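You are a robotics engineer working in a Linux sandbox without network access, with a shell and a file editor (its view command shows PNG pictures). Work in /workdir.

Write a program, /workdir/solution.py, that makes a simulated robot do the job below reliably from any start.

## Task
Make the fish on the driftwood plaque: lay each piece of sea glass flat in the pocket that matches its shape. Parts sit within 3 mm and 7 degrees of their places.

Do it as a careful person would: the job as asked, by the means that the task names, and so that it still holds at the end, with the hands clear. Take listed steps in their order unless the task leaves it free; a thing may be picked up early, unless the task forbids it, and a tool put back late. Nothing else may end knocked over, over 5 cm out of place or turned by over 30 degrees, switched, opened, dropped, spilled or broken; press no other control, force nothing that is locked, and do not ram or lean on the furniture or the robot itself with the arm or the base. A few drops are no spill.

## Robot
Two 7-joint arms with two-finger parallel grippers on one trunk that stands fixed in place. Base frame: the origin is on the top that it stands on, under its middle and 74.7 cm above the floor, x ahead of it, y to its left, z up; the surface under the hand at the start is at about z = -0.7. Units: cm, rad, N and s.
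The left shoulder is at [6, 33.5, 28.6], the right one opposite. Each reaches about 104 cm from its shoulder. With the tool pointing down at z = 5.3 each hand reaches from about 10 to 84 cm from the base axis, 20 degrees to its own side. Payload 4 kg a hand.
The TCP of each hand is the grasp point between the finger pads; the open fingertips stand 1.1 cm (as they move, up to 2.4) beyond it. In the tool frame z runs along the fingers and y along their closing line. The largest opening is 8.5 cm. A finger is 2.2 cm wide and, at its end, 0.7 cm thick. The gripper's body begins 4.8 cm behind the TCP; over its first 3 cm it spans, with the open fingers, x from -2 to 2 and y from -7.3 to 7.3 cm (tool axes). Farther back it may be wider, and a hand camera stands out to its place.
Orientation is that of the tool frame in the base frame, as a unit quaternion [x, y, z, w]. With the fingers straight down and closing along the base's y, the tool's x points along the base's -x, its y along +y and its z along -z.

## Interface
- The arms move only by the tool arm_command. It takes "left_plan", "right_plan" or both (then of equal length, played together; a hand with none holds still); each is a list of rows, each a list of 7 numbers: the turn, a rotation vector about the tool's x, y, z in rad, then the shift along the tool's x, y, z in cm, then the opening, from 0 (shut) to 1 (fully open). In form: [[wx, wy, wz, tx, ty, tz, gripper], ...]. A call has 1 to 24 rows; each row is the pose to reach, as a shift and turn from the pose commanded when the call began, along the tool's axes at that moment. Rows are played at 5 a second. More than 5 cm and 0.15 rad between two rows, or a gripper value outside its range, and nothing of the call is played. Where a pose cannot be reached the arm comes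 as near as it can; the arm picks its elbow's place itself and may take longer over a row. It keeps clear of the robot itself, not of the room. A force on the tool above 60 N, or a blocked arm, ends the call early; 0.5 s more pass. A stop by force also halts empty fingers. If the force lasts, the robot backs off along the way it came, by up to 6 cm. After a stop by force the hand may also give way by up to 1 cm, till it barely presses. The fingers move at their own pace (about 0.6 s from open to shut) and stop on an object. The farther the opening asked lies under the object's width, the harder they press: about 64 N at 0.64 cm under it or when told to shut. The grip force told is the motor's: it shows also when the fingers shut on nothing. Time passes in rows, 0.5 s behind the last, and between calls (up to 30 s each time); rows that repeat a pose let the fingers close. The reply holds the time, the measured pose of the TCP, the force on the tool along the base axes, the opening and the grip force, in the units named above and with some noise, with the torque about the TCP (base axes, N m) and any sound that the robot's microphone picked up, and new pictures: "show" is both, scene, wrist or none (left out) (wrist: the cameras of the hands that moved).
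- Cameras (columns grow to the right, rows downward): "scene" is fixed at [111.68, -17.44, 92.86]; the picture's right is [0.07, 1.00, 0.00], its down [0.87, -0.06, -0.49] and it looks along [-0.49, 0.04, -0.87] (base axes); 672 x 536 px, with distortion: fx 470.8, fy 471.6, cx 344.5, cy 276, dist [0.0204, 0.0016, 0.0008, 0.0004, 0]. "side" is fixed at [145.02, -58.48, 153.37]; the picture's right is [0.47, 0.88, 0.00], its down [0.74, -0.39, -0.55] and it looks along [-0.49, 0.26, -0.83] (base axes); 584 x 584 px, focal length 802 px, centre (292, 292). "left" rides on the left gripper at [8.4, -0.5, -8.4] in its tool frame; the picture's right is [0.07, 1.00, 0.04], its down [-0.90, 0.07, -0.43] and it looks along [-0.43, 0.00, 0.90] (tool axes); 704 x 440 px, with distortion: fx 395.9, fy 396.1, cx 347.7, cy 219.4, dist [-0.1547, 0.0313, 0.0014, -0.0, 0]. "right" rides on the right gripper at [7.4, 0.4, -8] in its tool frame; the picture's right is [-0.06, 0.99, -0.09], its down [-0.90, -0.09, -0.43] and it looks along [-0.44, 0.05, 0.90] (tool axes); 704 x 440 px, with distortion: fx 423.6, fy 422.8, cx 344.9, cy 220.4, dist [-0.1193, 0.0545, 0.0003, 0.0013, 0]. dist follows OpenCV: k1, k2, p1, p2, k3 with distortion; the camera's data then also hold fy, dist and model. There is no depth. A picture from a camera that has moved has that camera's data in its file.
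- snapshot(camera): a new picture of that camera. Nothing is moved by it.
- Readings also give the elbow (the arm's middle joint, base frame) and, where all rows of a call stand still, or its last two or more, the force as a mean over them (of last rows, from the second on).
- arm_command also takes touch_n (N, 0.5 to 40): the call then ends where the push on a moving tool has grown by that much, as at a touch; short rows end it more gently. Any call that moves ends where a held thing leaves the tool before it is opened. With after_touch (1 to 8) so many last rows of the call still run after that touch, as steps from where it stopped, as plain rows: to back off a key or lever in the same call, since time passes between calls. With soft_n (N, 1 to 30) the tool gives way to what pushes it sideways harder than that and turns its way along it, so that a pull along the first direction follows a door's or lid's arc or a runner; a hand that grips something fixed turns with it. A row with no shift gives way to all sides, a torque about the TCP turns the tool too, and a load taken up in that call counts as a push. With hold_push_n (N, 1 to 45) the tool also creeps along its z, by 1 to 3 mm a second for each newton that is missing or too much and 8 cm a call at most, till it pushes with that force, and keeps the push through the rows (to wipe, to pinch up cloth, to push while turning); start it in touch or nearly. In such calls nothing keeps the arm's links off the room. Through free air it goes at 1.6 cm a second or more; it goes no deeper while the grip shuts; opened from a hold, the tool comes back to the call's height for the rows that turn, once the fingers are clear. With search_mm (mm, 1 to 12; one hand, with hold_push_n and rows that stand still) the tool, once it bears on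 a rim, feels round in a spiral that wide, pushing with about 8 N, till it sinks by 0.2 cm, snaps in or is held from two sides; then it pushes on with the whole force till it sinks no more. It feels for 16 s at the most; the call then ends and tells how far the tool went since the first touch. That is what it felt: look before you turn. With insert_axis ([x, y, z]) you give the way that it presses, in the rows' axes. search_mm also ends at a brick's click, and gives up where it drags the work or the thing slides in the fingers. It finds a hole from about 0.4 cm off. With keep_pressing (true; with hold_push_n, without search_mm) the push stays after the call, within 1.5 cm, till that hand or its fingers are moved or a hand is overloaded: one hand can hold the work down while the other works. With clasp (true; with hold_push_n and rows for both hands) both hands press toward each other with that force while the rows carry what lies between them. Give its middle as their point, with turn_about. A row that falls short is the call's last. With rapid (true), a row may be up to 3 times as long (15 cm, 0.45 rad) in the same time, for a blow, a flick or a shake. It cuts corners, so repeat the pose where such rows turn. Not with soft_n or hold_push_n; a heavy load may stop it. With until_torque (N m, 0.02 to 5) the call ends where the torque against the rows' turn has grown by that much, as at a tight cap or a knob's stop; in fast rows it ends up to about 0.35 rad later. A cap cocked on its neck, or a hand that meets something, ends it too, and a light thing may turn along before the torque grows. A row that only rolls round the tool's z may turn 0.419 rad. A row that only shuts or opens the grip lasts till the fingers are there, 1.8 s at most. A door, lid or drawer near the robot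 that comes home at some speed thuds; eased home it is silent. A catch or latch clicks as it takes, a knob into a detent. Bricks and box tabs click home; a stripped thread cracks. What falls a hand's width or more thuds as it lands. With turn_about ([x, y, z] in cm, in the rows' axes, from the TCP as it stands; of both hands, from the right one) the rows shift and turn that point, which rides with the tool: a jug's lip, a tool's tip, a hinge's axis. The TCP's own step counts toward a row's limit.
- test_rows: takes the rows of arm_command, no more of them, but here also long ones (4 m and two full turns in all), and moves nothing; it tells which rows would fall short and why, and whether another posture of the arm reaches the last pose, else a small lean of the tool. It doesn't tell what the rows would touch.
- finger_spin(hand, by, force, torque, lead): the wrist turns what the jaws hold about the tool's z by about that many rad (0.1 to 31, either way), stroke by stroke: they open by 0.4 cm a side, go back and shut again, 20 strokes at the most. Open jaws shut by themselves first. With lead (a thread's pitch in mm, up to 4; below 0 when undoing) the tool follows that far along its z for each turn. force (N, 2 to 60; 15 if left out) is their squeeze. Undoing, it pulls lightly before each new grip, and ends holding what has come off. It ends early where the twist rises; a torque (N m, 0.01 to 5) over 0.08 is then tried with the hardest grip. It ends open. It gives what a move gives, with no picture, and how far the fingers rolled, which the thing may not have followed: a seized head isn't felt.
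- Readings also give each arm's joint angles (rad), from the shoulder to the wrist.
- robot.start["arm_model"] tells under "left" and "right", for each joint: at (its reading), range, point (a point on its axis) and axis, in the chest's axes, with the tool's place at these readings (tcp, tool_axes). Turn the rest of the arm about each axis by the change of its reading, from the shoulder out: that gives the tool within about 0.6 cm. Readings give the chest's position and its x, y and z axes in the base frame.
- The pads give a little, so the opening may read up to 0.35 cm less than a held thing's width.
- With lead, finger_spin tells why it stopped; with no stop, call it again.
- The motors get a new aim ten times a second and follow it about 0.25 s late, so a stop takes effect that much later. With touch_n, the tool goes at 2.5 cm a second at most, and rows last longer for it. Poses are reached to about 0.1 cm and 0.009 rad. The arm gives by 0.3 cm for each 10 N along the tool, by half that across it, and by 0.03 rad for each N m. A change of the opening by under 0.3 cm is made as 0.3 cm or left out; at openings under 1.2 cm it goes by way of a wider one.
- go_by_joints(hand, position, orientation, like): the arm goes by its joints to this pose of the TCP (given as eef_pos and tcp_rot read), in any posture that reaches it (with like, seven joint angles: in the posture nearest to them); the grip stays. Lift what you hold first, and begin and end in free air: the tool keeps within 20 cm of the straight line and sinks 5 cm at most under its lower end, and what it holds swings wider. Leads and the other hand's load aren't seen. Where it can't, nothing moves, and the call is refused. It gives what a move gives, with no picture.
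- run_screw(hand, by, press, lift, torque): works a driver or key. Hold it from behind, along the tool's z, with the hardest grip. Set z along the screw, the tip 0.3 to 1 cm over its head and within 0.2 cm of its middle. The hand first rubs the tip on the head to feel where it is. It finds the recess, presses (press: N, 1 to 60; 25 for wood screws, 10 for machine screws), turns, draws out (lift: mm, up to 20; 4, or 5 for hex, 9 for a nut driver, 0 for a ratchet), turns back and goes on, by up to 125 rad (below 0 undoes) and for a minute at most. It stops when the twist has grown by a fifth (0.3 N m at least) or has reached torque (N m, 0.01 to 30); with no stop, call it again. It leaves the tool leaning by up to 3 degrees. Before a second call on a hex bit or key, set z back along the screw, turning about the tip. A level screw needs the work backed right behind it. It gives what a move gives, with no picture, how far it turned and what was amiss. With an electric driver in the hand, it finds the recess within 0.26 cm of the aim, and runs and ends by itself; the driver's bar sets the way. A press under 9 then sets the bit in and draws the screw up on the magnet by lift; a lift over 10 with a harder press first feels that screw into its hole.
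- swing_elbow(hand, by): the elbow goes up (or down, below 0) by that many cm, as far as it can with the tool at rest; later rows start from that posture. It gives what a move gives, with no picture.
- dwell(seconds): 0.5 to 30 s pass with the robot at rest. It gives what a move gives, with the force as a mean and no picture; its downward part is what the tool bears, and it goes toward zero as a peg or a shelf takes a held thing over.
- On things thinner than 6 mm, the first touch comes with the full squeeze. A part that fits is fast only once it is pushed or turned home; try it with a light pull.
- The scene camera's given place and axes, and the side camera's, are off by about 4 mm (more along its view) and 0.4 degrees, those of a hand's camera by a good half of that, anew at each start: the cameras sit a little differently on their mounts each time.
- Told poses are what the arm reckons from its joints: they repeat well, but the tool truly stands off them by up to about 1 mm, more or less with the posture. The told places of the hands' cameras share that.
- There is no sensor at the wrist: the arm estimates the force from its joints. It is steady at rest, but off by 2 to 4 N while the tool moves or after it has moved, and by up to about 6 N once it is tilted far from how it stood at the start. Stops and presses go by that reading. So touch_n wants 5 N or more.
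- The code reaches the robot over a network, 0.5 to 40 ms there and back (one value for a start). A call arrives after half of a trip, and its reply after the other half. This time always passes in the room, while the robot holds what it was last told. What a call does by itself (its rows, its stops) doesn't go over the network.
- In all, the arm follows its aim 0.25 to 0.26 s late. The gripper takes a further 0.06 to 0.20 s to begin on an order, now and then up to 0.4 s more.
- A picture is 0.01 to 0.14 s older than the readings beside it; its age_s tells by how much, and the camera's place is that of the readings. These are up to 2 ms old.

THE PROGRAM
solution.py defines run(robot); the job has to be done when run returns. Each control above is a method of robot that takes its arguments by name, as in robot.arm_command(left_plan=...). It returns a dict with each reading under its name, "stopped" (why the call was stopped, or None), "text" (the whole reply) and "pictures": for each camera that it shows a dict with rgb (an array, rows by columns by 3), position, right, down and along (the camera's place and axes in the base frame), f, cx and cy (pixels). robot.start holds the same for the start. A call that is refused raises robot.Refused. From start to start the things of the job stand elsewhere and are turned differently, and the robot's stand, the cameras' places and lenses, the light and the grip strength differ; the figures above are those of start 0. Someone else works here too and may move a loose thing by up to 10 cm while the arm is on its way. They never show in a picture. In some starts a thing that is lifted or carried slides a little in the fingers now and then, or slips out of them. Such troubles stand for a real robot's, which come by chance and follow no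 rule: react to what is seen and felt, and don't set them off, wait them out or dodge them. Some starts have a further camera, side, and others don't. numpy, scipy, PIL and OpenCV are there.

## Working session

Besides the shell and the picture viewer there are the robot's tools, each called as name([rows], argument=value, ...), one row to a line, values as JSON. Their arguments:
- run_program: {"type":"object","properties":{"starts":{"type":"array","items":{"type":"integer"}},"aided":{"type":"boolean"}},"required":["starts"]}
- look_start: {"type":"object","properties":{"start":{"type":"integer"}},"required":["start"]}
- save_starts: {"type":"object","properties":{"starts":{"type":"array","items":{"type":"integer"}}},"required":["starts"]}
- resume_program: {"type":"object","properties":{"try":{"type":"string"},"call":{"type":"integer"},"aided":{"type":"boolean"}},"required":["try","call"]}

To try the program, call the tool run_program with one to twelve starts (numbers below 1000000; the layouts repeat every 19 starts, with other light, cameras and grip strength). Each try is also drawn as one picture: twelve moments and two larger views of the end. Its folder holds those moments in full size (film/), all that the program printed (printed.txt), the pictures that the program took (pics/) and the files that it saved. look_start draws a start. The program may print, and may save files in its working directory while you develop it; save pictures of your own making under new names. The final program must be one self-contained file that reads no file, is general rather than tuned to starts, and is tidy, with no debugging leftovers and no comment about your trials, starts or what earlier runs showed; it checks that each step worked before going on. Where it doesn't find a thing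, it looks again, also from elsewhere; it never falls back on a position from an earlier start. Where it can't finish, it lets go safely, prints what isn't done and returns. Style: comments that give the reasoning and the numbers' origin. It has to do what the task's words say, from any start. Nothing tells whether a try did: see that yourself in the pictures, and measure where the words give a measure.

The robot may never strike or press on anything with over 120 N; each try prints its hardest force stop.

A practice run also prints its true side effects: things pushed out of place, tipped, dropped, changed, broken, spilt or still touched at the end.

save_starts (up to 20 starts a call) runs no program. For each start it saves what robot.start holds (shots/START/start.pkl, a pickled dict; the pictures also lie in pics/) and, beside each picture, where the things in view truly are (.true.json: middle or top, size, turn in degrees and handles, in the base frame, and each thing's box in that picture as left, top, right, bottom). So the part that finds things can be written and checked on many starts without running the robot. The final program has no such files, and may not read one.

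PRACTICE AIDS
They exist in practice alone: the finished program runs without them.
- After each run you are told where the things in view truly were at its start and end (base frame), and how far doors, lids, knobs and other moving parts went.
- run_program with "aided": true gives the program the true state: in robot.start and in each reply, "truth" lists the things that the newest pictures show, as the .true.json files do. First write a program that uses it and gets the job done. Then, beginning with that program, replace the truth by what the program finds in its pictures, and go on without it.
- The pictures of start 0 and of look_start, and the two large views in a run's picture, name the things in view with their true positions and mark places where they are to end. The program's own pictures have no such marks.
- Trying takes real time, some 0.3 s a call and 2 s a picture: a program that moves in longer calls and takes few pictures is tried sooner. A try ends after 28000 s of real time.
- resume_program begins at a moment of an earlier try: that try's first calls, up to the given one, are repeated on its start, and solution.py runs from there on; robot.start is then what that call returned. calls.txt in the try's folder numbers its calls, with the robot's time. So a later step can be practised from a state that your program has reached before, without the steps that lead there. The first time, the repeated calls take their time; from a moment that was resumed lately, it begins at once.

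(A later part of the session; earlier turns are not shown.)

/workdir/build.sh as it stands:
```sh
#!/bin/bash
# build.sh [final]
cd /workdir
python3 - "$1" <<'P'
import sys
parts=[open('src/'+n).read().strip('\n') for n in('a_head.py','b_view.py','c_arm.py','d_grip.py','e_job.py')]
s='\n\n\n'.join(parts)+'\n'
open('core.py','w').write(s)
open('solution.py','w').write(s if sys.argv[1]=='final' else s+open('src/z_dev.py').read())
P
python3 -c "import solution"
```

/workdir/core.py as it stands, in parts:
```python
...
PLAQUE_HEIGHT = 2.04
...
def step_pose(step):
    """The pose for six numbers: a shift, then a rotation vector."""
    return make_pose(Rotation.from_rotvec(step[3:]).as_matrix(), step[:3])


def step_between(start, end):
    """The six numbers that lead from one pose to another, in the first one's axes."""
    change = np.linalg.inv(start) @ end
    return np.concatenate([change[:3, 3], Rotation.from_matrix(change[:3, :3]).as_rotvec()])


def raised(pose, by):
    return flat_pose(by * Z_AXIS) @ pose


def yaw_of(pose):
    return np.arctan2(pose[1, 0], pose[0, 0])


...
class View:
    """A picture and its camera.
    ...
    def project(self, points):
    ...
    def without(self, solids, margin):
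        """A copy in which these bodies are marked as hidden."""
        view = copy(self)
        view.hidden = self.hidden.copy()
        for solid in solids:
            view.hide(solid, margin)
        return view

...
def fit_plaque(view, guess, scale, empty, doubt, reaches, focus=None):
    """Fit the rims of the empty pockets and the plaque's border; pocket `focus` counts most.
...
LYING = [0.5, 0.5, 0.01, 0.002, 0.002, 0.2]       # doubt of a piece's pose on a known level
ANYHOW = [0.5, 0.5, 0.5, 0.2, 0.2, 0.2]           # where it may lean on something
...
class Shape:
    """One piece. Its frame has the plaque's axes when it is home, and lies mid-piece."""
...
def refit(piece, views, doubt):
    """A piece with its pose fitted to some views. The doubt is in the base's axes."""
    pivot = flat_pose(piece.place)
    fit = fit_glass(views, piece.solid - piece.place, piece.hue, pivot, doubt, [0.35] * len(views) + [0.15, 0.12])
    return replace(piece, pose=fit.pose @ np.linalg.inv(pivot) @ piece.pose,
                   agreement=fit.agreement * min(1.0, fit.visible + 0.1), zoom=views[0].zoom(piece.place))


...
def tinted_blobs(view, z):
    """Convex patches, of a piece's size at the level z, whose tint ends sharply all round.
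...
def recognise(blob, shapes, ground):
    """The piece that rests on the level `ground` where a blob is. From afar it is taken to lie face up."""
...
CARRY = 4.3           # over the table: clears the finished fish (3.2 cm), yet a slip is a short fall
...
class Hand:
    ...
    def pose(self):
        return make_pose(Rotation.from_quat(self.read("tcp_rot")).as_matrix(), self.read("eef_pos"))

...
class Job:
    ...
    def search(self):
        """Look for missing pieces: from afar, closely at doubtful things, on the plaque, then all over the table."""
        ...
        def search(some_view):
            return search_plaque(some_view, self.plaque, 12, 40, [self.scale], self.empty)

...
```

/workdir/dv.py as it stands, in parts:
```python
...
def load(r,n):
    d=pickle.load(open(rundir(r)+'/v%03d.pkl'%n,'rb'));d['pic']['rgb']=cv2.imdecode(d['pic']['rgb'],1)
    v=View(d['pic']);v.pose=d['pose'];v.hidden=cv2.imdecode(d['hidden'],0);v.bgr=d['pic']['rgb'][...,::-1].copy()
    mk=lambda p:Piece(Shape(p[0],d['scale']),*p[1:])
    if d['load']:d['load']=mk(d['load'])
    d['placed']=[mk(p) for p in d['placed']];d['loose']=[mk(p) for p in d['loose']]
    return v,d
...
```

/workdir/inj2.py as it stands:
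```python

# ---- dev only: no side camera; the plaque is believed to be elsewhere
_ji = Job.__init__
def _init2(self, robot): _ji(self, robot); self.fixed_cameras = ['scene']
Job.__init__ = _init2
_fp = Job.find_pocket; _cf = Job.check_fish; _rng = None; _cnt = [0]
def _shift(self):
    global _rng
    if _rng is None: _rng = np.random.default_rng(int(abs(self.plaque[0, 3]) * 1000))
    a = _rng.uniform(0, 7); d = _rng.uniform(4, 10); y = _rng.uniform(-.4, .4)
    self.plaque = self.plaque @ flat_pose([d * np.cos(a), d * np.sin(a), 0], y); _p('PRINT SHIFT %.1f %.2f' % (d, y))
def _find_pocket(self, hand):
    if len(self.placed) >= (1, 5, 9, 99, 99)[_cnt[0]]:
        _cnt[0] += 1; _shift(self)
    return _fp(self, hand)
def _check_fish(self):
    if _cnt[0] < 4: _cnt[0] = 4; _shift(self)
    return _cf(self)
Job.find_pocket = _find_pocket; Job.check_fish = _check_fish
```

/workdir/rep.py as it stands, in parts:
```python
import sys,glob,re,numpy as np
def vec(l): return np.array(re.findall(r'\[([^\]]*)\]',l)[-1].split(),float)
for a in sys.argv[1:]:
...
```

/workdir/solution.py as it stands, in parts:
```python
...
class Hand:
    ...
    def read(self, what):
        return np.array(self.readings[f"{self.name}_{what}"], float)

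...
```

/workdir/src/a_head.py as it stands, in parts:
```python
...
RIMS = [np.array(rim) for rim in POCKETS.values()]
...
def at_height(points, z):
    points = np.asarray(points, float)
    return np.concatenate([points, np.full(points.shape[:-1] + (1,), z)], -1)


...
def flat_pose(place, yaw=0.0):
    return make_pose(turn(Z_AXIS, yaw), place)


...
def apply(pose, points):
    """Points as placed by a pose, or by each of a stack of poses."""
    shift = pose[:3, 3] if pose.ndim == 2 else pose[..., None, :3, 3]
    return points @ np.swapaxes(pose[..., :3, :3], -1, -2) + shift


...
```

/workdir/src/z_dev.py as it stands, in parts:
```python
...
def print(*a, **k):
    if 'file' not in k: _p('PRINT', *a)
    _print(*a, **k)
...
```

View /workdir/runs/016_start205/film.png

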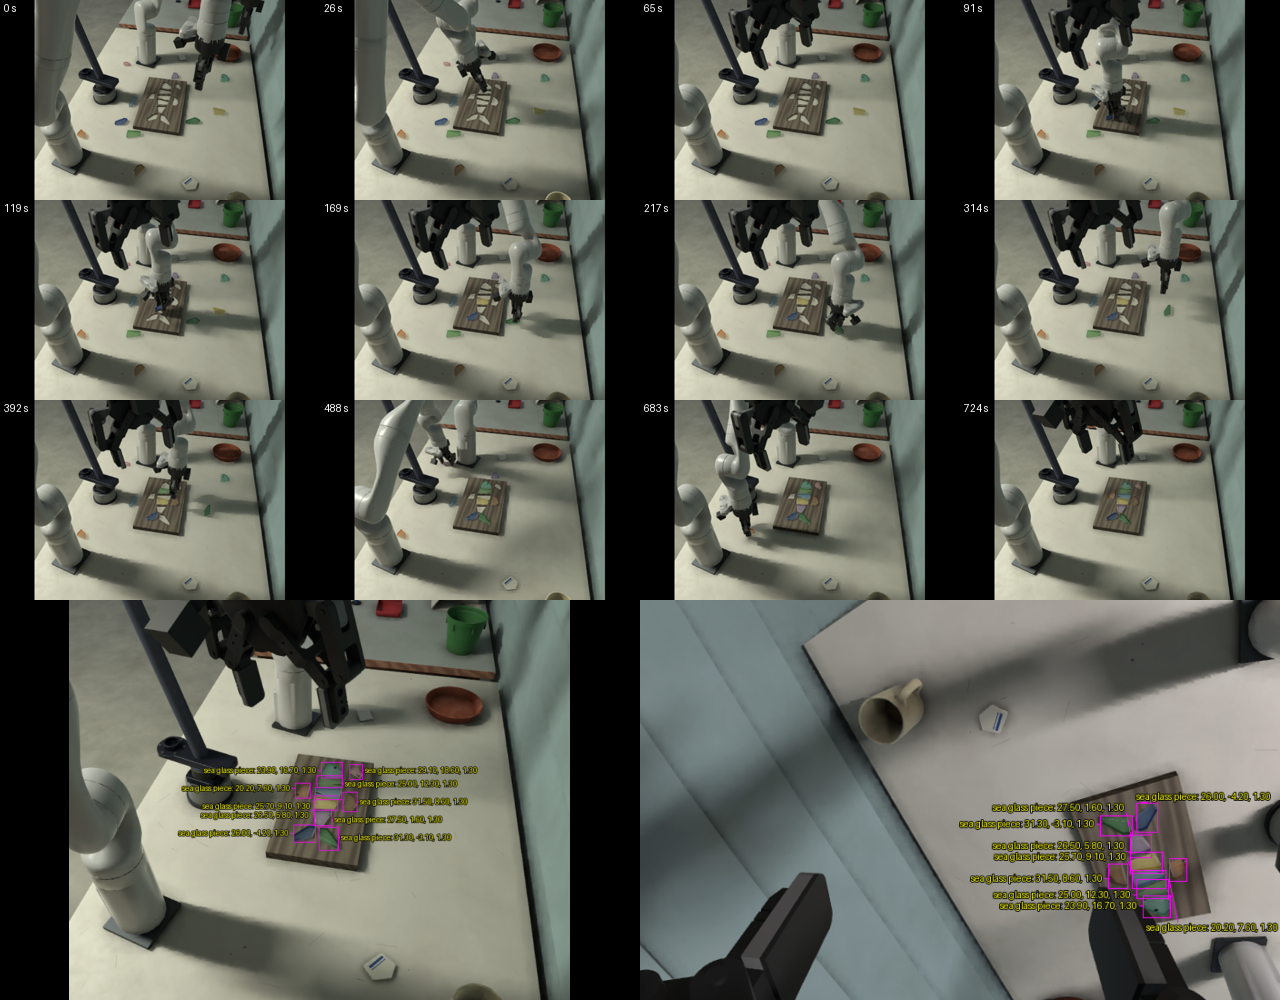

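```bash
cd /workdir && cp solution.py final_v1.py && ./build.sh && grep -n tilt_of *.py | head
```

```text
tb.py:9:        if tilt_of(p.pose)>.1 or p.agreement-q.agreement<.15:print(r,n,p.shape.index,tilt_of(p.pose).round(1),p.agreement.round(2),q.agreement.round(2))
ti.py:38:        for p in out:print('      ','STRAY' if p in j.strays else '-    ','#%d'%p.shape.index,p.place.round(1),'y%.0f t%.0f a%.2f'%(np.degrees(yaw_of(p.pose)),np.degrees(tilt_of(p.pose)),p.agreement),'err %.2f'%min([length(p.place-t['centre']) for t in want]+[9]))
ti3.py:14:        K[0]=k;p=locate(pl,g,V,S);s+=' | #%d y%4.0f t%3.0f a%.2f e%.2f'%(p.shape.index,np.degrees(yaw_of(p.pose)),np.degrees(tilt_of(p.pose)),p.agreement,length(p.place-t['centre']) if ok else 0)
tl.py:9:    print(r,i,'->',sh.index,len(g),'%.2f'%p.agreement,(c-t['centre']).round(2),'tilt %.0f/%d'%(np.degrees(tilt_of(p.pose)),t['tilt']),'yaw %.0f'%((np.degrees(yaw_of(p.pose))-t['yaw']+180)%360-180),'t%.1f'%(time.time()-t0))
tl2.py:21:        if length(p.place[:2]-at[:2])<7:q=refit(p,V,ANYHOW);H.append([q.agreement,*step_between(p.pose,q.pose),np.degrees(tilt_of(q.pose)),q.solid[:,2].max()-p.solid[:,2].max()])
```

run_program(starts=[205,204], aided=true)

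```text
start 205: the program ran to its end; ended at 529 s after 264 calls; force stops 0; side effects: none; picture: runs/017_start205/film.png
truly, at the start (base frame, cm): sea glass piece middle [47.7, 34.8, -0.2], turned 48.0 degrees; sea glass piece middle [22.6, -14.2, -0.2], turned -67.0 degrees; sea glass piece middle [13.8, 1.6, -0.2], turned 4.0 degrees; sea glass piece middle [51.1, 11.6, -0.2], turned -78.0 degrees; sea glass piece middle [24.6, 26.5, -0.2], turned 112.0 degrees; sea glass piece middle [42.2, 1.6, -0.2], turned 164.0 degrees; sea glass piece middle [14.7, -10.7, -0.2], turned -89.0 degrees; sea glass piece middle [31.4, -27.9, -0.2], turned 76.0 degrees; sea glass piece middle [3.9, -22.7, -0.2], turned 176.0 degrees; sea glass piece middle [-2.5, 25.1, -0.2], turned -31.0 degrees; plant saucer middle [44.2, 56.5, 0.5], turned -84.0 degrees; pottery shard middle [50.3, -25.0, -0.5], turned -117.0 degrees; pottery shard middle [22.6, 43.2, -0.5], turned 122.0 degrees; driftwood plaque middle [26.4, 5.9, 0.1], turned -77.0 degrees; mug middle [64.4, -31.1, 4.0], turned -145.0 degrees
truly, at the end (base frame, cm): sea glass piece middle [24.0, 16.7, 1.3], turned -77.0 degrees; sea glass piece middle [25.0, 12.4, 1.3], turned -77.0 degrees; sea glass piece middle [25.7, 9.1, 1.3], turned -77.0 degrees; sea glass piece middle [26.5, 5.8, 1.3], turned -77.0 degrees; sea glass piece middle [27.6, 1.6, 1.3], turned -77.0 degrees; sea glass piece middle [31.4, -3.1, 1.3], turned -77.0 degrees; sea glass piece middle [26.2, -4.2, 1.3], turned -76.0 degrees; sea glass piece middle [31.6, 8.6, 1.3], turned -77.0 degrees; sea glass piece middle [20.3, 7.5, 1.3], turned -78.0 degrees; sea glass piece middle [29.1, 18.5, 1.3], turned -76.0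 degrees
the back fin is not where it was seen
the tail root slipped out of the fingers
The fish is complete.
sim 529 s, real 373 s, cpu 34 s

start 204: the program ran to its end; ended at 441 s after 232 calls; force stops 0; side effects: none; picture: runs/017_start204/film.png
truly, at the start (base frame, cm): sea glass piece middle [38.0, 18.0, 0.5], turned 137.0 degrees; sea glass piece middle [9.5, -11.0, 0.5], turned -109.0 degrees; sea glass piece middle [52.3, 17.6, 0.5], turned -128.0 degrees; sea glass piece middle [52.3, -6.2, 0.5], turned 125.0 degrees; sea glass piece middle [38.3, 25.8, 0.5], turned -33.0 degrees; sea glass piece middle [41.9, -46.0, 0.5], turned -59.0 degrees; sea glass piece middle [4.0, -15.1, 0.5], turned -173.0 degrees; sea glass piece middle [22.4, -28.4, 0.5], turned 62.0 degrees; sea glass piece middle [3.2, -23.2, 0.5], turned -151.0 degrees; sea glass piece middle [7.3, 9.3, 0.5], turned -87.0 degrees; driftwood plaque middle [35.4, -5.6, 0.8], turned -103.0 degrees; pottery shard middle [45.2, 26.0, 0.1], turned -68.0 degrees; pottery shard middle [42.2, -38.2, 0.1], turned 89.0 degrees
truly, at the end (base frame, cm): sea glass piece middle [38.3, 5.5, 2.0], turned -104.0 degrees; sea glass piece middle [37.1, 1.0, 2.0], turned -103.0 degrees; sea glass piece middle [36.2, -2.4, 2.0], turned -104.0 degrees; sea glass piece middle [35.5, -5.7, 2.0], turned -103.0 degrees; sea glass piece middle [34.4, -10.2, 2.0], turned -104.0 degrees; sea glass piece middle [35.8, -16.3, 2.0], turned -104.0 degrees; sea glass piece middle [30.5, -14.8, 2.0], turned -104.0 degrees; sea glass piece middle [41.4, -5.5, 2.0], turned -104.0 degrees; sea glass piece middle [30.5, -1.1, 2.0], turned -104.0 degrees; sea glass piece middle [43.8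, 4.8, 2.0], turned -103.0 degrees
The fish is complete.
sim 441 s, real 330 s, cpu 25 s
```

```bash
cd /workdir && ls runs/016_start205/pics/*.png | xargs -n1 basename | tr '\n' ' '; echo; sed -n 70,135p runs/016_start205/calls.txt | awk '{printf "%s:%s:%s ", $1,$2,substr($4,1,3)}'; ls runs/016_start205/pics | head -4; cat $(ls runs/016_start205/pics/*.json | sed -n 20p)
```

```text
000_left.png 000_right.png 000_scene.png 000_side.png 001_scene.png 002_side.png 006_right.png 009_right.png 012_right.png 016_right.png 020_left.png 023_left.png 025_left.png 030_left.png 031_scene.png 032_side.png 036_left.png 042_left.png 045_left.png 053_left.png 061_left.png 063_left.png 069_left.png 072_left.png 081_left.png 084_left.png 090_left.png 092_left.png 101_left.png 104_left.png 110_left.png 113_left.png 120_left.png 142_left.png 144_left.png 150_left.png 154_left.png 157_left.png 159_left.png 162_left.png 177_right.png 182_left.png 184_left.png 186_left.png 189_left.png 194_left.png 196_left.png 205_left.png 208_left.png 214_left.png 217_left.png 226_left.png 228_left.png 233_left.png 236_left.png 246_left.png 248_left.png 254_left.png 257_left.png 265_left.png 272_right.png 276_right.png 288_right.png 290_right.png 296_right.png 298_right.png 307_right.png 310_right.png 315_right.png 317_right.png 326_right.png 328_right.png 337_right.png 343_left.png 348_left.png 350_left.png 359_left.png 361_left.png 370_left.png 372_left.png 378_left.png 380_left.png 388_left.png 393_right.png 395_right.png 
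70:143.4:arm 71:144.3:arm 72:146.7:go_ 73:147.6:arm 74:149.4:arm 75:151.4:arm 76:152.7:arm 77:154.0:arm 78:155.6:arm 79:157.9:arm 80:159.2:arm 81:160.7:arm 82:167.1:go_ 83:168.0:arm 84:169.4:arm 85:171.3:arm 86:172.8:arm 87:174.1:arm 88:175.0:arm 89:182.6:go_ 90:183.4:arm 91:185.2:arm 92:186.8:arm 93:187.7:arm 94:189.3:arm 95:190.2:arm 96:191.2:go_ 97:192.1:arm 98:193.9:arm 99:195.4:arm 100:196.3:arm 101:197.8:arm 102:198.7:arm 103:200.1:arm 104:201.0:arm 105:202.5:arm 106:203.4:arm 107:204.7:arm 108:205.6:arm 109:207.2:arm 110:208.1:arm 111:208.8:arm 112:211.0:go_ 113:215.3:arm 114:216.6:arm 115:217.9:arm 116:219.2:arm 117:221.8:go_ 118:222.7:arm 119:224.6:arm 120:226.5:arm 121:228.5:arm 122:229.8:arm 123:230.7:arm 124:232.7:go_ 125:233.8:arm 126:235.1:arm 127:236.4:arm 128:246.6:go_ 129:247.4:arm 130:254.4:go_ 131:255.3:arm 132:261.8:go_ 133:262.7:arm 134:269.3:go_ 135:271.6:go_ 000_left.json
000_left.png
000_right.json
000_right.png
{"position": [24.96, -7.07, 14.93], "right": [-0.91, 0.4058, -0.0841], "down": [0.3333, 0.8373, 0.4334], "along": [0.2463, 0.3664, -0.8972], "f": 422.1, "cx": 362.6, "cy": 221.2, "fy": 421.7, "dist": [-0.0835, 0.0316, 0.002, -0.0007, 0], "model": "radial", "age_s": 0.035}
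```

```bash
cd /workdir && python3 - <<'E'
import cv2,numpy as np
ims=[]
for n in('092','101','104','110','113','120','142','144','150','154','157','159'):
    im=cv2.imread(f'runs/016_start205/pics/{n}_left.png');cv2.putText(im,n,(5,20),0,.7,(0,255,255),2);ims.append(cv2.resize(im,None,fx=.85,fy=.85,interpolation=cv2.INTER_AREA))
cv2.imwrite('v/a.png',np.vstack([np.hstack(ims[i:i+3]) for i in range(0,12,3)]))
E
```

```text
(no output)
```

View /workdir/v/a.png

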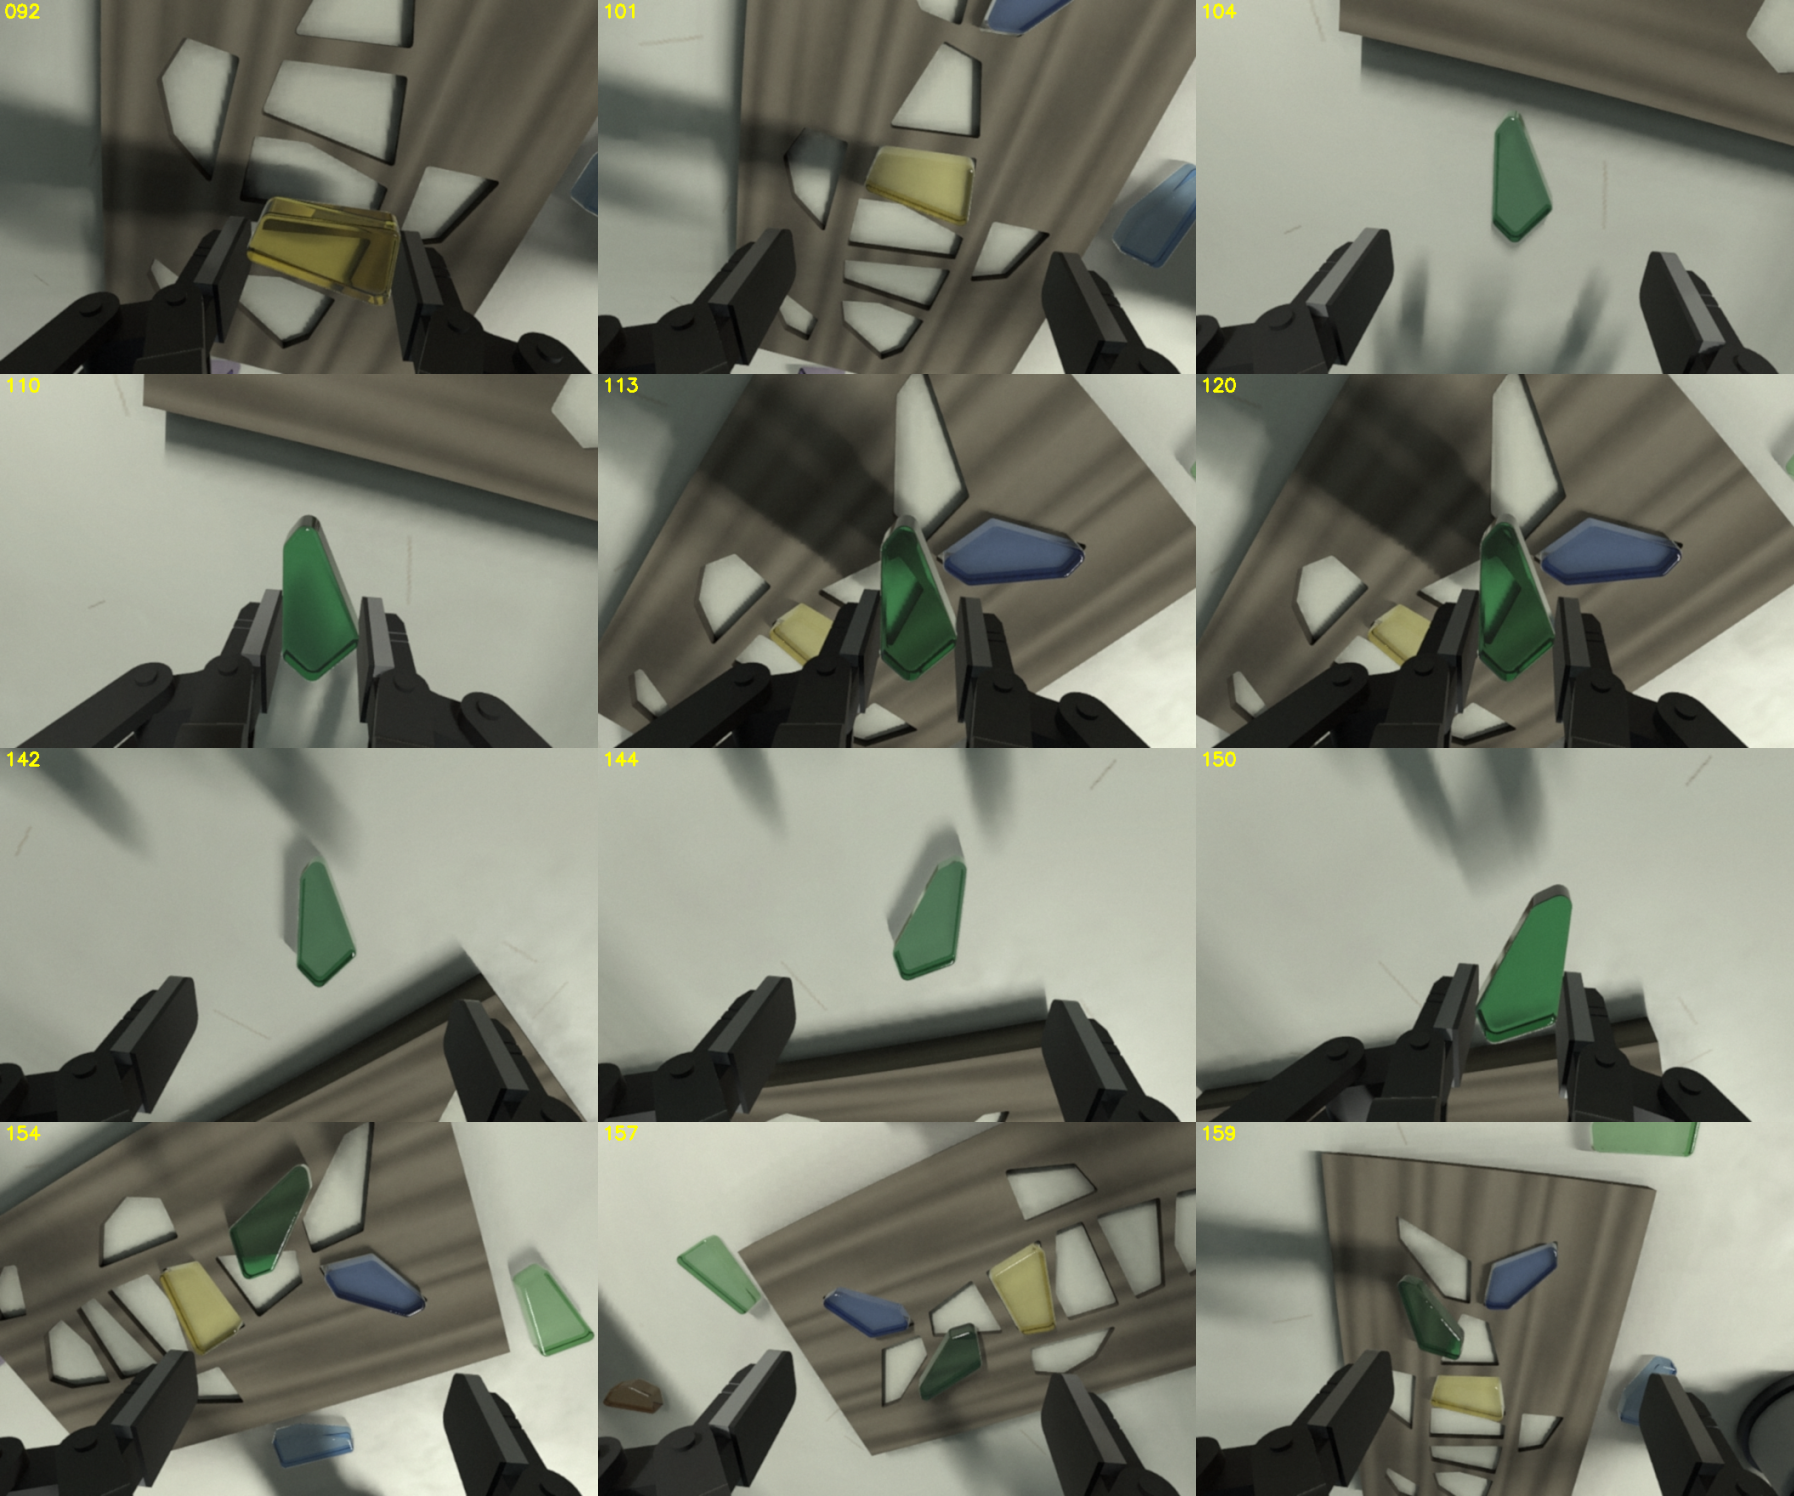

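```bash
cd /workdir && grep mounts runs/017_start205/dev.log | cut -c1-300; cat > tx.py <<'E'
from core import *
import json,re
np.set_printoptions(precision=3,suppress=True)
l=[x for x in open('runs/017_start205/dev.log') if 'mounts' in x][0]
m=step_pose(np.array(re.findall(r'\[([^\]]*)\]',l)[0].split(),float));scale=float(re.search(r'scale (\S+)',l)[1]);pz=float(re.search(r'\(([^)]*)\)',l)[1].split()[2])
ground=pz-PLAQUE_HEIGHT*scale
def V(n):
    p=json.load(open(f'runs/016_start205/pics/{n}_left.json'));p['rgb']=cv2.imread(f'runs/016_start205/pics/{n}_left.png')[...,::-1];v=View(p,m);v.im=p['rgb'][...,::-1];return v
sh=Shape(5,scale)
def on_table(v):return max([recognise(b,[sh],ground) for b in tinted_blobs(v,ground+.7)],key=lambda p:p.agreement)
def draw(v,ps):
    c=v.project(ps[0].place).astype(int);S=4;x0,y0=c[0]-70,c[1]-120
    im=cv2.resize(np.ascontiguousarray(v.im[y0:y0+220,x0:x0+140]),None,fx=S,fy=S,interpolation=cv2.INTER_CUBIC)
    for p,col in zip(ps,[(0,0,255),(255,255,0)]):
        q=(v.project(p.solid)-[x0,y0]+.5)*S-.5;cv2.polylines(im,[cv2.convexHull(np.int32(q*16))],True,col,1,cv2.LINE_AA,4)
    return im
out=[]
a=V('104');p=on_table(a);print(p.place,np.degrees(yaw_of(p.pose)),p.agreement);out.append(draw(a,[p]))
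b=V('110');q=replace(p,pose=raised(p.pose,CARRY));rel=np.linalg.inv(b.pose)@q.pose
c=V('142');r=on_table(c);rel2=np.linalg.inv(c.pose)@raised(r.pose,CARRY);print('after vs before',step_between(rel,rel2))
for n in('110','113','120'):
    v=V(n);q=replace(p,pose=v.pose@rel);f=refit(q,[v],ANYHOW);g=refit(q,[v],LYING);print(n,step_between(q.pose,f.pose),f.agreement,step_between(q.pose,g.pose),g.agreement);out.append(draw(v,[q,g]))
a=V('144');p=on_table(a);b=V('150');q=replace(p,pose=raised(p.pose,CARRY));g=refit(q,[b],LYING);out+=[draw(a,[p]),draw(b,[q,g])];print(step_between(q.pose,g.pose),g.agreement)
cv2.imwrite('v/a.png',np.vstack([np.hstack(out[:3]),np.hstack(out[3:])]))
E
python3 tx.py
```

```text
  65.3 mounts [ 0.027  0.2    0.076 -0.001  0.001 -0.003] [ 0.188 -0.108  0.2   -0.002  0.     0.   ] (26.43 5.93 1.06 -76.7) scale 0.9774 [0.069 0.039 0.044 0.038 0.021 0.031]
[42.329  1.812 -0.25 ] 164.28928706710147 0.8571970617002406
after vs before [ 0.069  0.052 -0.31  -0.002  0.007 -0.004]
110 [-0.261 -0.13  -0.191  0.081 -0.036 -0.003] 0.9740315205345965 [ 0.02   0.057  0.001 -0.    -0.    -0.004] 0.7975855494569176
113 [-0.247 -0.13  -0.173  0.088 -0.034 -0.001] 0.9703251358439836 [ 0.031  0.053  0.001 -0.    -0.    -0.002] 0.7945007675900614
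120 [-0.217 -0.114 -0.286  0.02   0.012 -0.008] 0.9553130818356252 [ 0.027  0.045  0.    -0.     0.    -0.015] 0.8177493269393996
[-0.022 -0.005  0.001 -0.     0.    -0.002] 0.7525997945092247
```

View /workdir/v/a.png

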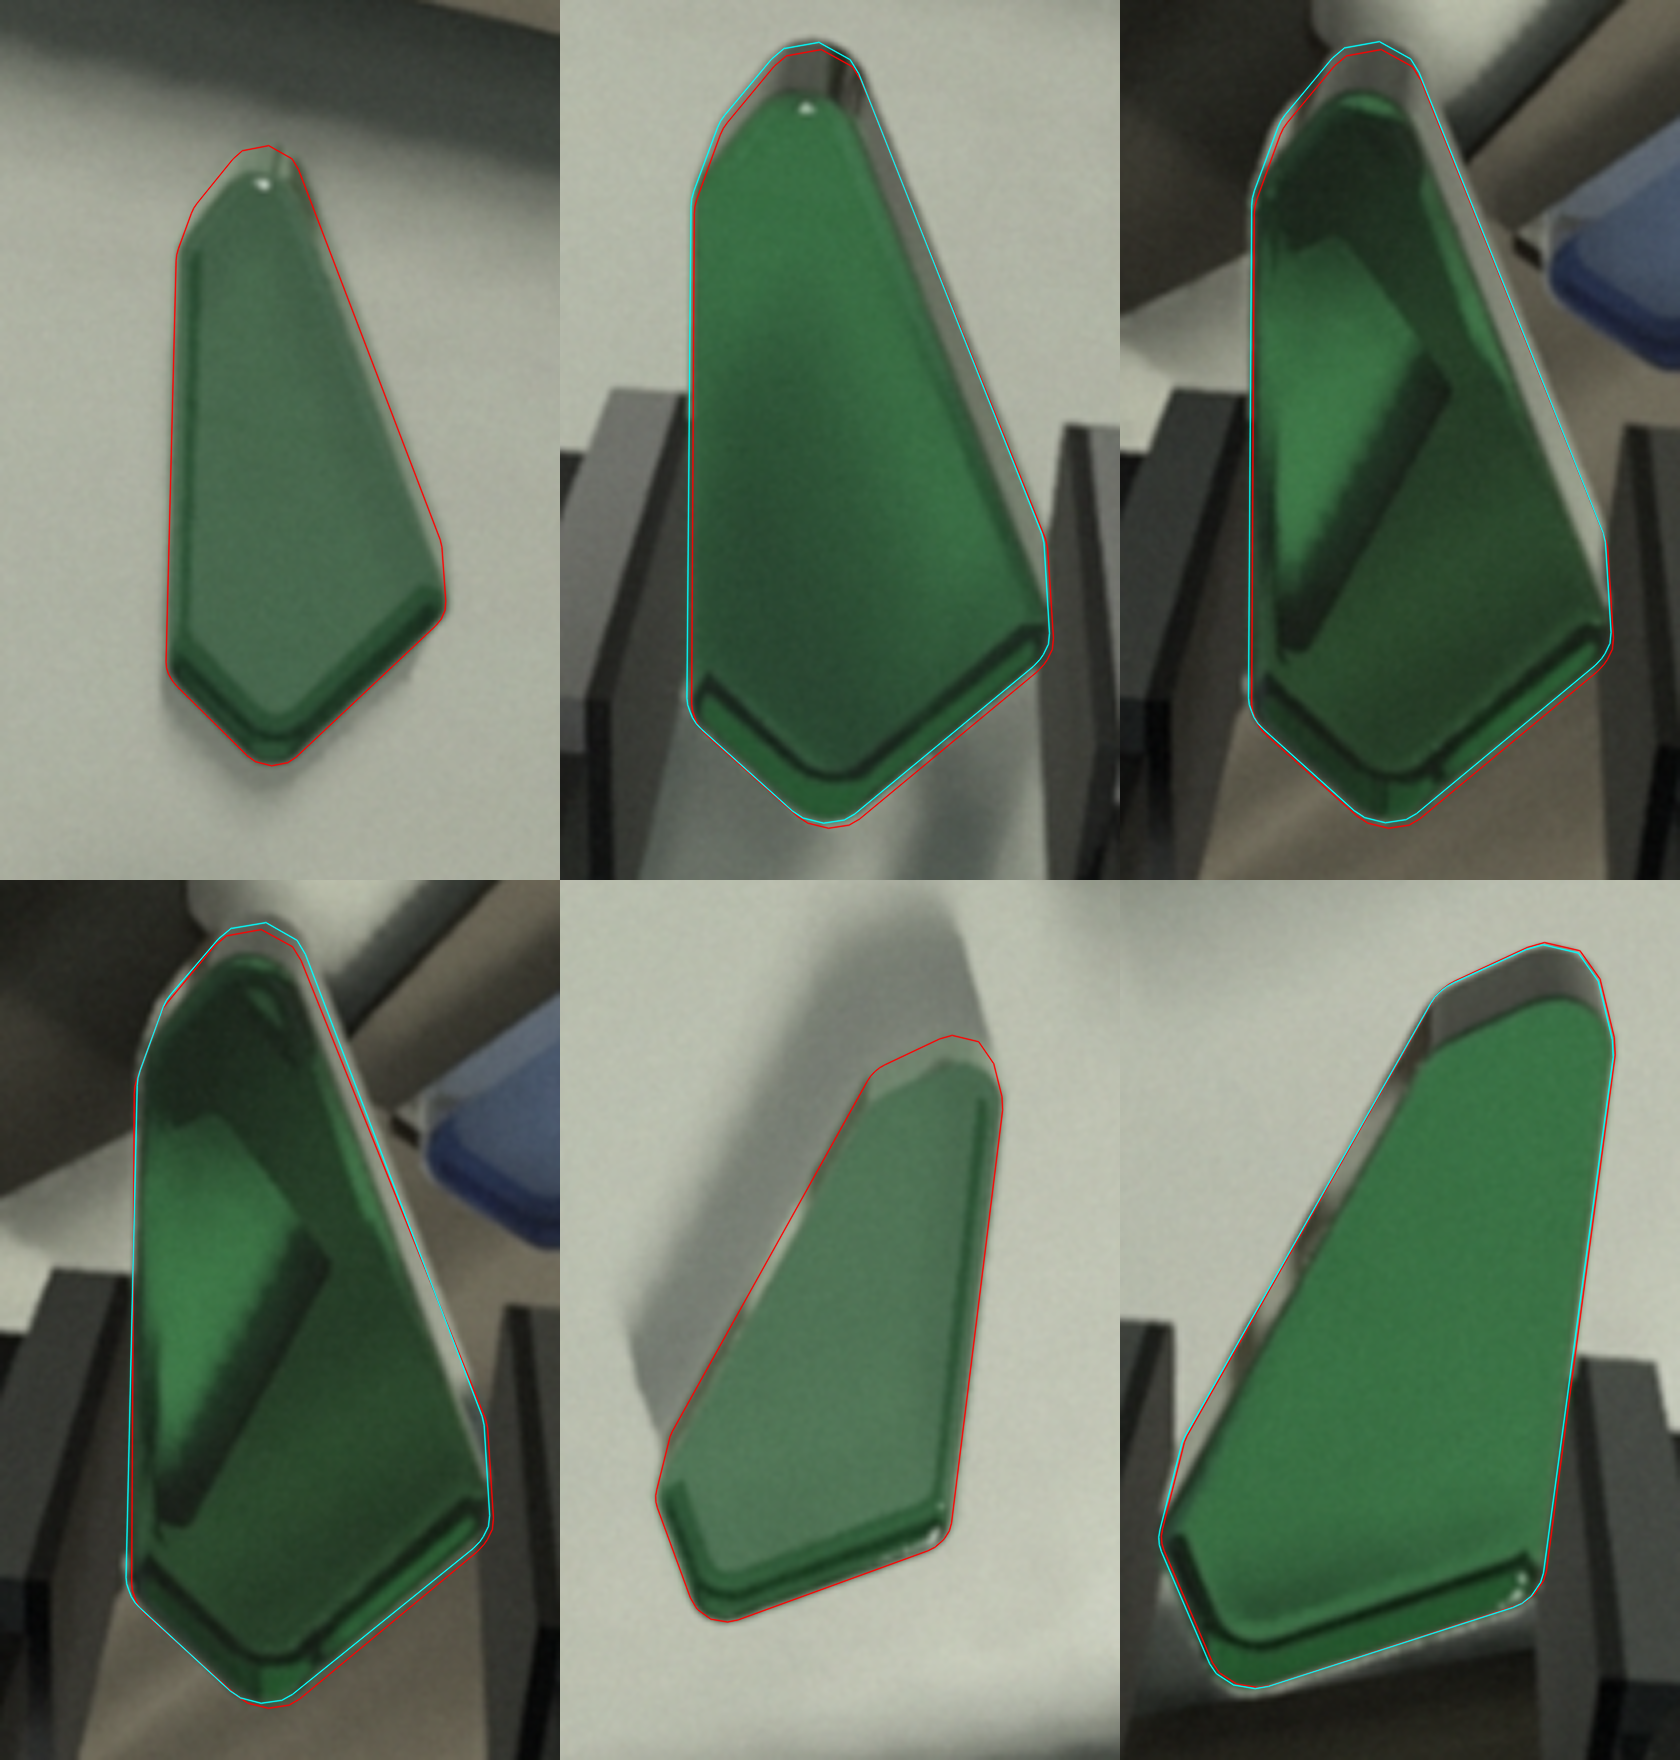

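```bash
cd /workdir && grep -h "FEEL set_down" runs/01[47]_*/dev.log | head -30; cat >> tx.py <<'E'
pl=np.array(re.search(r'\(([^)]*)\)',l)[1].split(),float);plaque=flat_pose(pl[:3],np.radians(pl[3]))
S=[Shape(i,scale) for i in range(10)];out=[]
for n in('113','120'):
    v=V(n);q=replace(p,pose=v.pose@rel);empty=[i for i in range(10) if i not in(3,6)]
    w=v.without([q.solid],.3).without([apply(plaque@S[i].home,S[i].solid) for i in(3,6)],.15)
    w.hidden[255:]=255
    f=fit_plaque(w,plaque,scale,empty,[0.3,0.3,0.05,0.002,0.002,0.02],[.3,.15,.08],5);print(n,f.agreement,f.weakest,step_between(plaque@sh.home,f.pose@sh.home),'piece vs home',step_between(f.pose@sh.home,q.pose))
    Z=3;x0,y0=180,0;im=cv2.resize(np.ascontiguousarray(v.im[y0:y0+330,x0:x0+300+100]),None,fx=Z,fy=Z,interpolation=cv2.INTER_CUBIC)
    for r in RIMS:cv2.polylines(im,[np.int32(((v.project(apply(f.pose,at_height(r*scale,0)))-[x0,y0]+.5)*Z-.5)*16)],True,(0,0,255),1,cv2.LINE_AA,4)
    out.append(im[:,300:])
cv2.imwrite('v/a.png',np.hstack(out))
E
python3 tx.py | tail -2; python3 rep.py 017 | cut -c1-200
```

```text
 385.4 FEEL set_down<move_a_piece<fill_pockets<persist True rest [ 0.079 -0.03   0.514]
 324.4 FEEL set_down<move_a_piece<fill_pockets<persist False rest [ 0.196 -0.113  0.371]
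 376.3 FEEL set_down<move_a_piece<fill_pockets<persist True rest [-0.178  0.012  0.357]
 446.9 FEEL set_down<move_a_piece<fill_pockets<persist True rest [0.114 0.038 0.391]
 356.6 FEEL set_down<move_a_piece<fill_pockets<persist True rest [-0.155 -0.028  0.362]
 278.8 FEEL set_down<move_a_piece<fill_pockets<persist True rest [ 0.149 -0.075  0.373]
 371.9 FEEL set_down<move_a_piece<fill_pockets<persist True rest [-0.284 -0.012  0.268]
 444.6 FEEL set_down<move_a_piece<fill_pockets<persist True rest [0.234 0.028 0.312]
 510.2 FEEL set_down<move_a_piece<fill_pockets<persist True rest [0.217 0.03  0.346]
 166.3 FEEL set_down<recover<persist<move_a_piece<fill_pockets True rest [ 0.009 -0.025  0.59 ]
 232.2 FEEL set_down<recover<persist<move_a_piece<fill_pockets True rest [0.012 0.1   0.81 ]
 391.1 FEEL set_down<move_a_piece<fill_pockets<persist True rest [0.246 0.008 0.326]
 449.4 FEEL set_down<move_a_piece<fill_pockets<persist True rest [0.257 0.018 0.347]
 521.1 FEEL set_down<move_a_piece<fill_pockets<persist True rest [-0.288  0.028  0.278]
 239.0 FEEL set_down<recover<persist<move_a_piece<fill_pockets True rest [-0.051  0.022  0.66 ]
 389.5 FEEL set_down<move_a_piece<fill_pockets<persist True rest [0.154 0.011 0.34 ]
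 389.9 FEEL set_down<move_a_piece<fill_pockets<persist True rest [ 0.116 -0.015  0.41 ]
 344.9 FEEL set_down<recover<persist<move_a_piece<fill_pockets True rest [-0.006  0.017  0.44 ]
 396.6 FEEL set_down<move_a_piece<fill_pockets<persist True rest [ 0.122 -0.017  0.371]
 137.3 FEEL set_down<recover<persist<move_a_piece<fill_pockets True rest [-0.042 -0.008  0.649]
 445.3 FEEL set_down<move_a_piece<fill_pockets<persist True rest [ 0.261 -0.001  0.305]
 145.6 FEEL set_down<recover<persist<move_a_piece<fill_pockets True rest [-0.002  0.04   0.541]
 481.1 FEEL set_down<move_a_piece<fill_pockets<persist True rest [0.171 0.021 0.34 ]
 507.1 FEEL set_down<recover<persist<move_a_piece<fill_pockets True rest [0.032 0.071 0.52 ]
 239.4 FEEL set_down<recover<persist<move_a_piece<fill_pockets True rest [0.028 0.005 0.451]
 376.6 FEEL set_down<move_a_piece<fill_pockets<persist True rest [0.2   0.003 0.461]
 427.9 FEEL set_down<move_a_piece<fill_pockets<persist True rest [ 0.183 -0.052  0.425]
 484.2 FEEL set_down<move_a_piece<fill_pockets<persist True rest [0.182 0.031 0.361]
 338.6 FEEL set_down<move_a_piece<fill_pockets<persist True rest [ 0.093 -0.026  0.359]
 397.1 FEEL set_down<move_a_piece<fill_pockets<persist True rest [ 0.246 -0.033  0.306]
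113 0.9440203562340967 0.8615909668712853 [-0.023 -0.093 -0.125  0.002  0.002 -0.003] piece vs home [-3.366 -2.772  2.931  0.002 -0.004  0.006]
120 0.9491094147582697 0.8838834924369489 [ 0.012 -0.142 -0.113  0.001  0.002 -0.005] piece vs home [-3.346 -2.755  2.939 -0.007 -0.004 -0.   ]
== runs/017_start204
   (35.43 -5.55 1.83 -103.7) scale 1.0186 [0.025 0.021 0.018 0.02  0.012 0.021]
  69 #6 l c2.3 h.84/+3 p.93 h.82/+3 Z-4 T-8 home.95/6
  98 #2 l c2.9 h.92/+4 p.84 h.93/-4 Z-5 T-6 home.95/8
 126 #4 l c2.8 h.86/+2 p.85 h.77/+0 Z-6 T-8 home.78/4
 153 #1 l c4.0 h.86/-1 p.93 h.84/-5 Z-4 T-7 home.93/7
 180 #0 l c7.7 h.91/+4 p.91 h.73/-2 Z-4 T-7 home.94/6
 213 #7 l c10.9 h.96/+8 p.97 h.80/-0 Z-3 T-6 home.78/5
 249 #3 l c8.9 h.91/+4 p.96 h.85/+6 Z-11 T-8 home.85/10
 294 #5 r c29.2 h.85/+13 p.95 h.78/-8 Z+1 T+2 home.90/16
 329 #9 r RELAY lean -0.30 c54.6
 350 #9 r c2.0 h.90/+5 p.77 h.91/+4 Z-2 T-3 home.81/6
 383 #8 r RELAY lean -0.60 c66.1
 408 #8 r c6.9 h.98/+6 p.84 h.91/+1 Z-8 T-6 home.98/7 p.00 c.96/8 c.88/7 c.98/10 c.96/5 c.98/4 c.90/8 p.00 c.93/7 c.90/11 c.73/9 c.89/5 !441.2 The fish is complete.
== runs/017_start205
   (26.43 5.93 1.06 -76.7) scale 0.9774 [0.069 0.039 0.044 0.038 0.021 0.031]
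  80 #6 l c2.4 h.83/+2 p.90 h.87/-5 Z-0 T+4 home.94/11
 107 #3 l c2.9 h.96/+5 p.91 h.92/+2 Z+4 T+9 home.86/12
 136 #1 l c6.0 h.86/+4 p.89 h.62/-6 Z+1 T+0 home.88/9
 163 #5 l c8.3 h.81/+1 p.98 h.82/-2 Z+6 T+8 home.81/18 !193.3 the back fin is not where it was seen
 206 #7 l c10.9 h.95/-3 p.87 h.68/+11 Z+4 T+9 home.85/3
 251 #4 r c30.6 !254.1 the tail root slipped out of the fingers
 267 #4 r c8.7 h.83/+4 p.68 p.70 h.83/+7 Z+2 T+8 home.94/2
 313 #9 r RELAY lean -0.30 c64.2
 340 #9 r c1.1 h.90/+3 p.88 h.89/-0 Z-2 T+3 home.84/8
 382 #0 l c23.1 h.80/+1 p.93 h.75/+1 Z-3 T+3 home.82/12
 414 #8 l RELAY lean -0.30 c54.4
 437 #8 l c3.4 h.98/-3 p.86 h.80/-0 Z+11 T+10 home.95/11
 466 #2 l RELAY lean -0.45 c52.5
 489 #2 l c8.0 h.90/+1 p.80 p.79 h.94/-5 Z+2 T+4 home.88/5 p.00 c.86/5 c.96/3 c.83/4 c.95/6 c.85/6 c.97/8 p.99 c.91/7 c.87/8 c.91/4 c.83/3 !528.7 The fish is complete.
```

View /workdir/v/a.png

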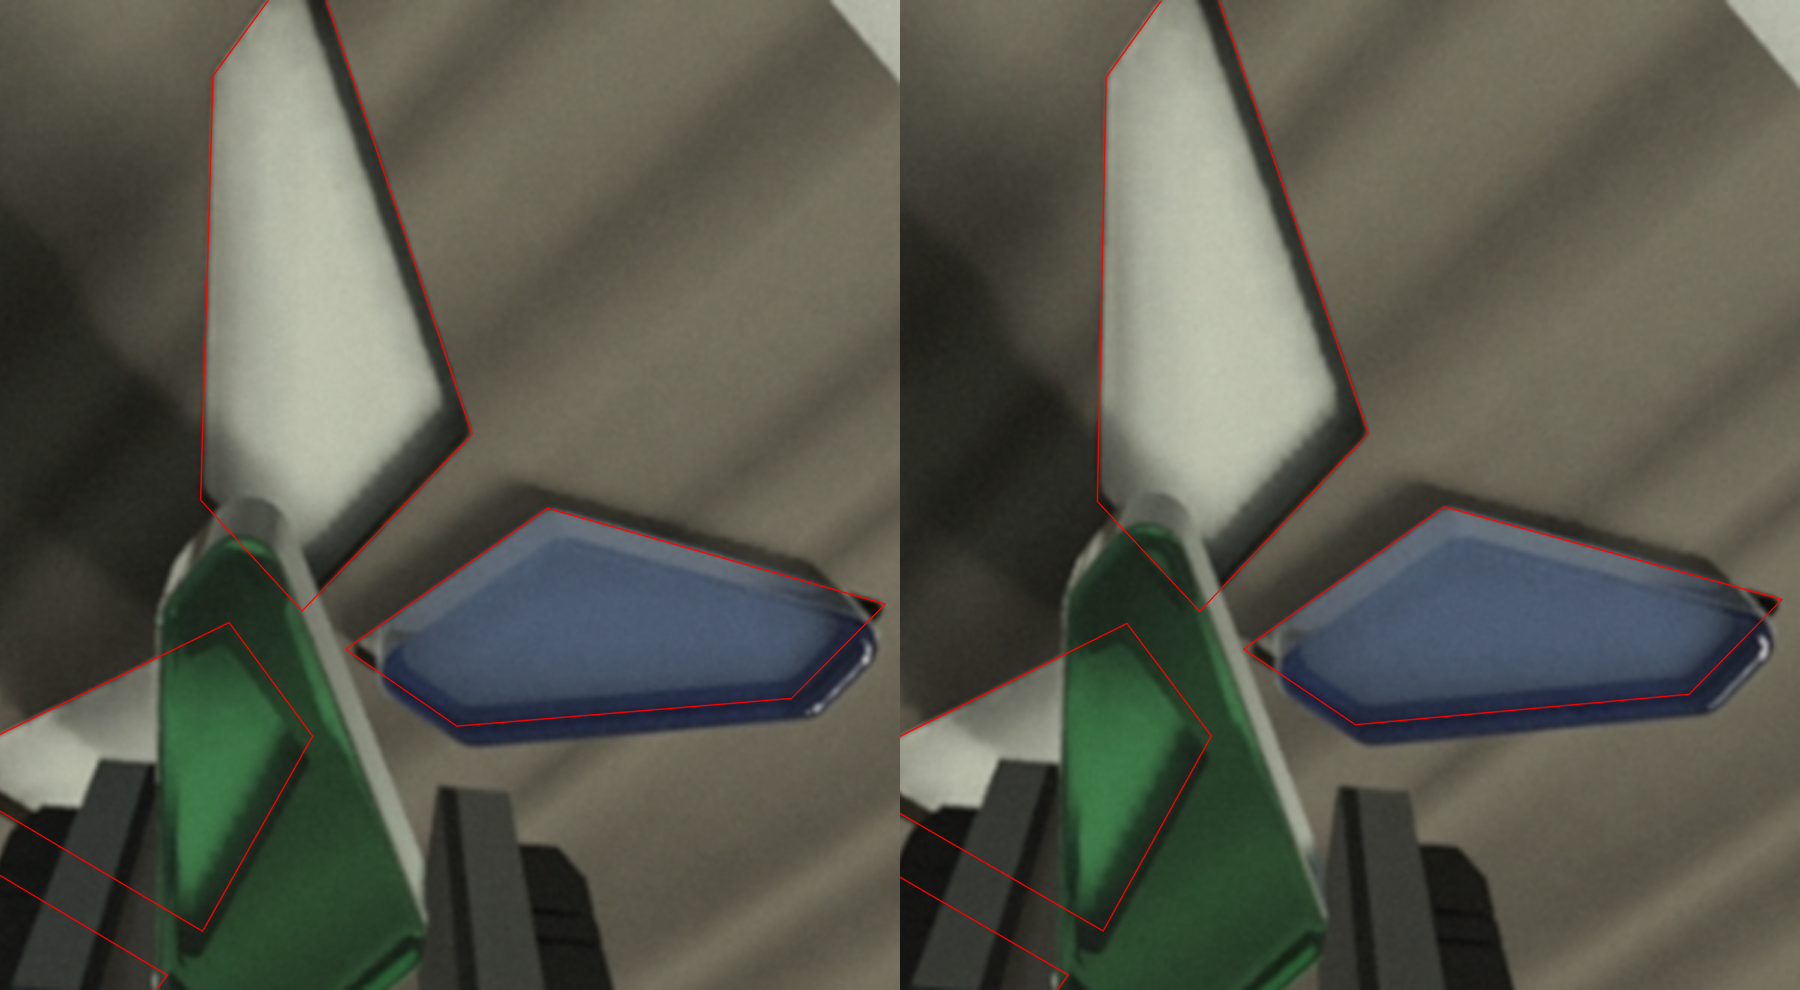

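```bash
cd /workdir && python3 - <<'E'
s=open('inj2.py').read()
s=s.replace('Job.check_fish','Job.check_half').replace('def _check_fish(self):','def _check_fish(self,*a):').replace('return _cf(self)','return _cf(self,*a)')
open('inj2.py','w').write(s)
E
./build.sh && cat inj2.py >> solution.py && python3 -c "import solution"
```

```text
(no output)
```

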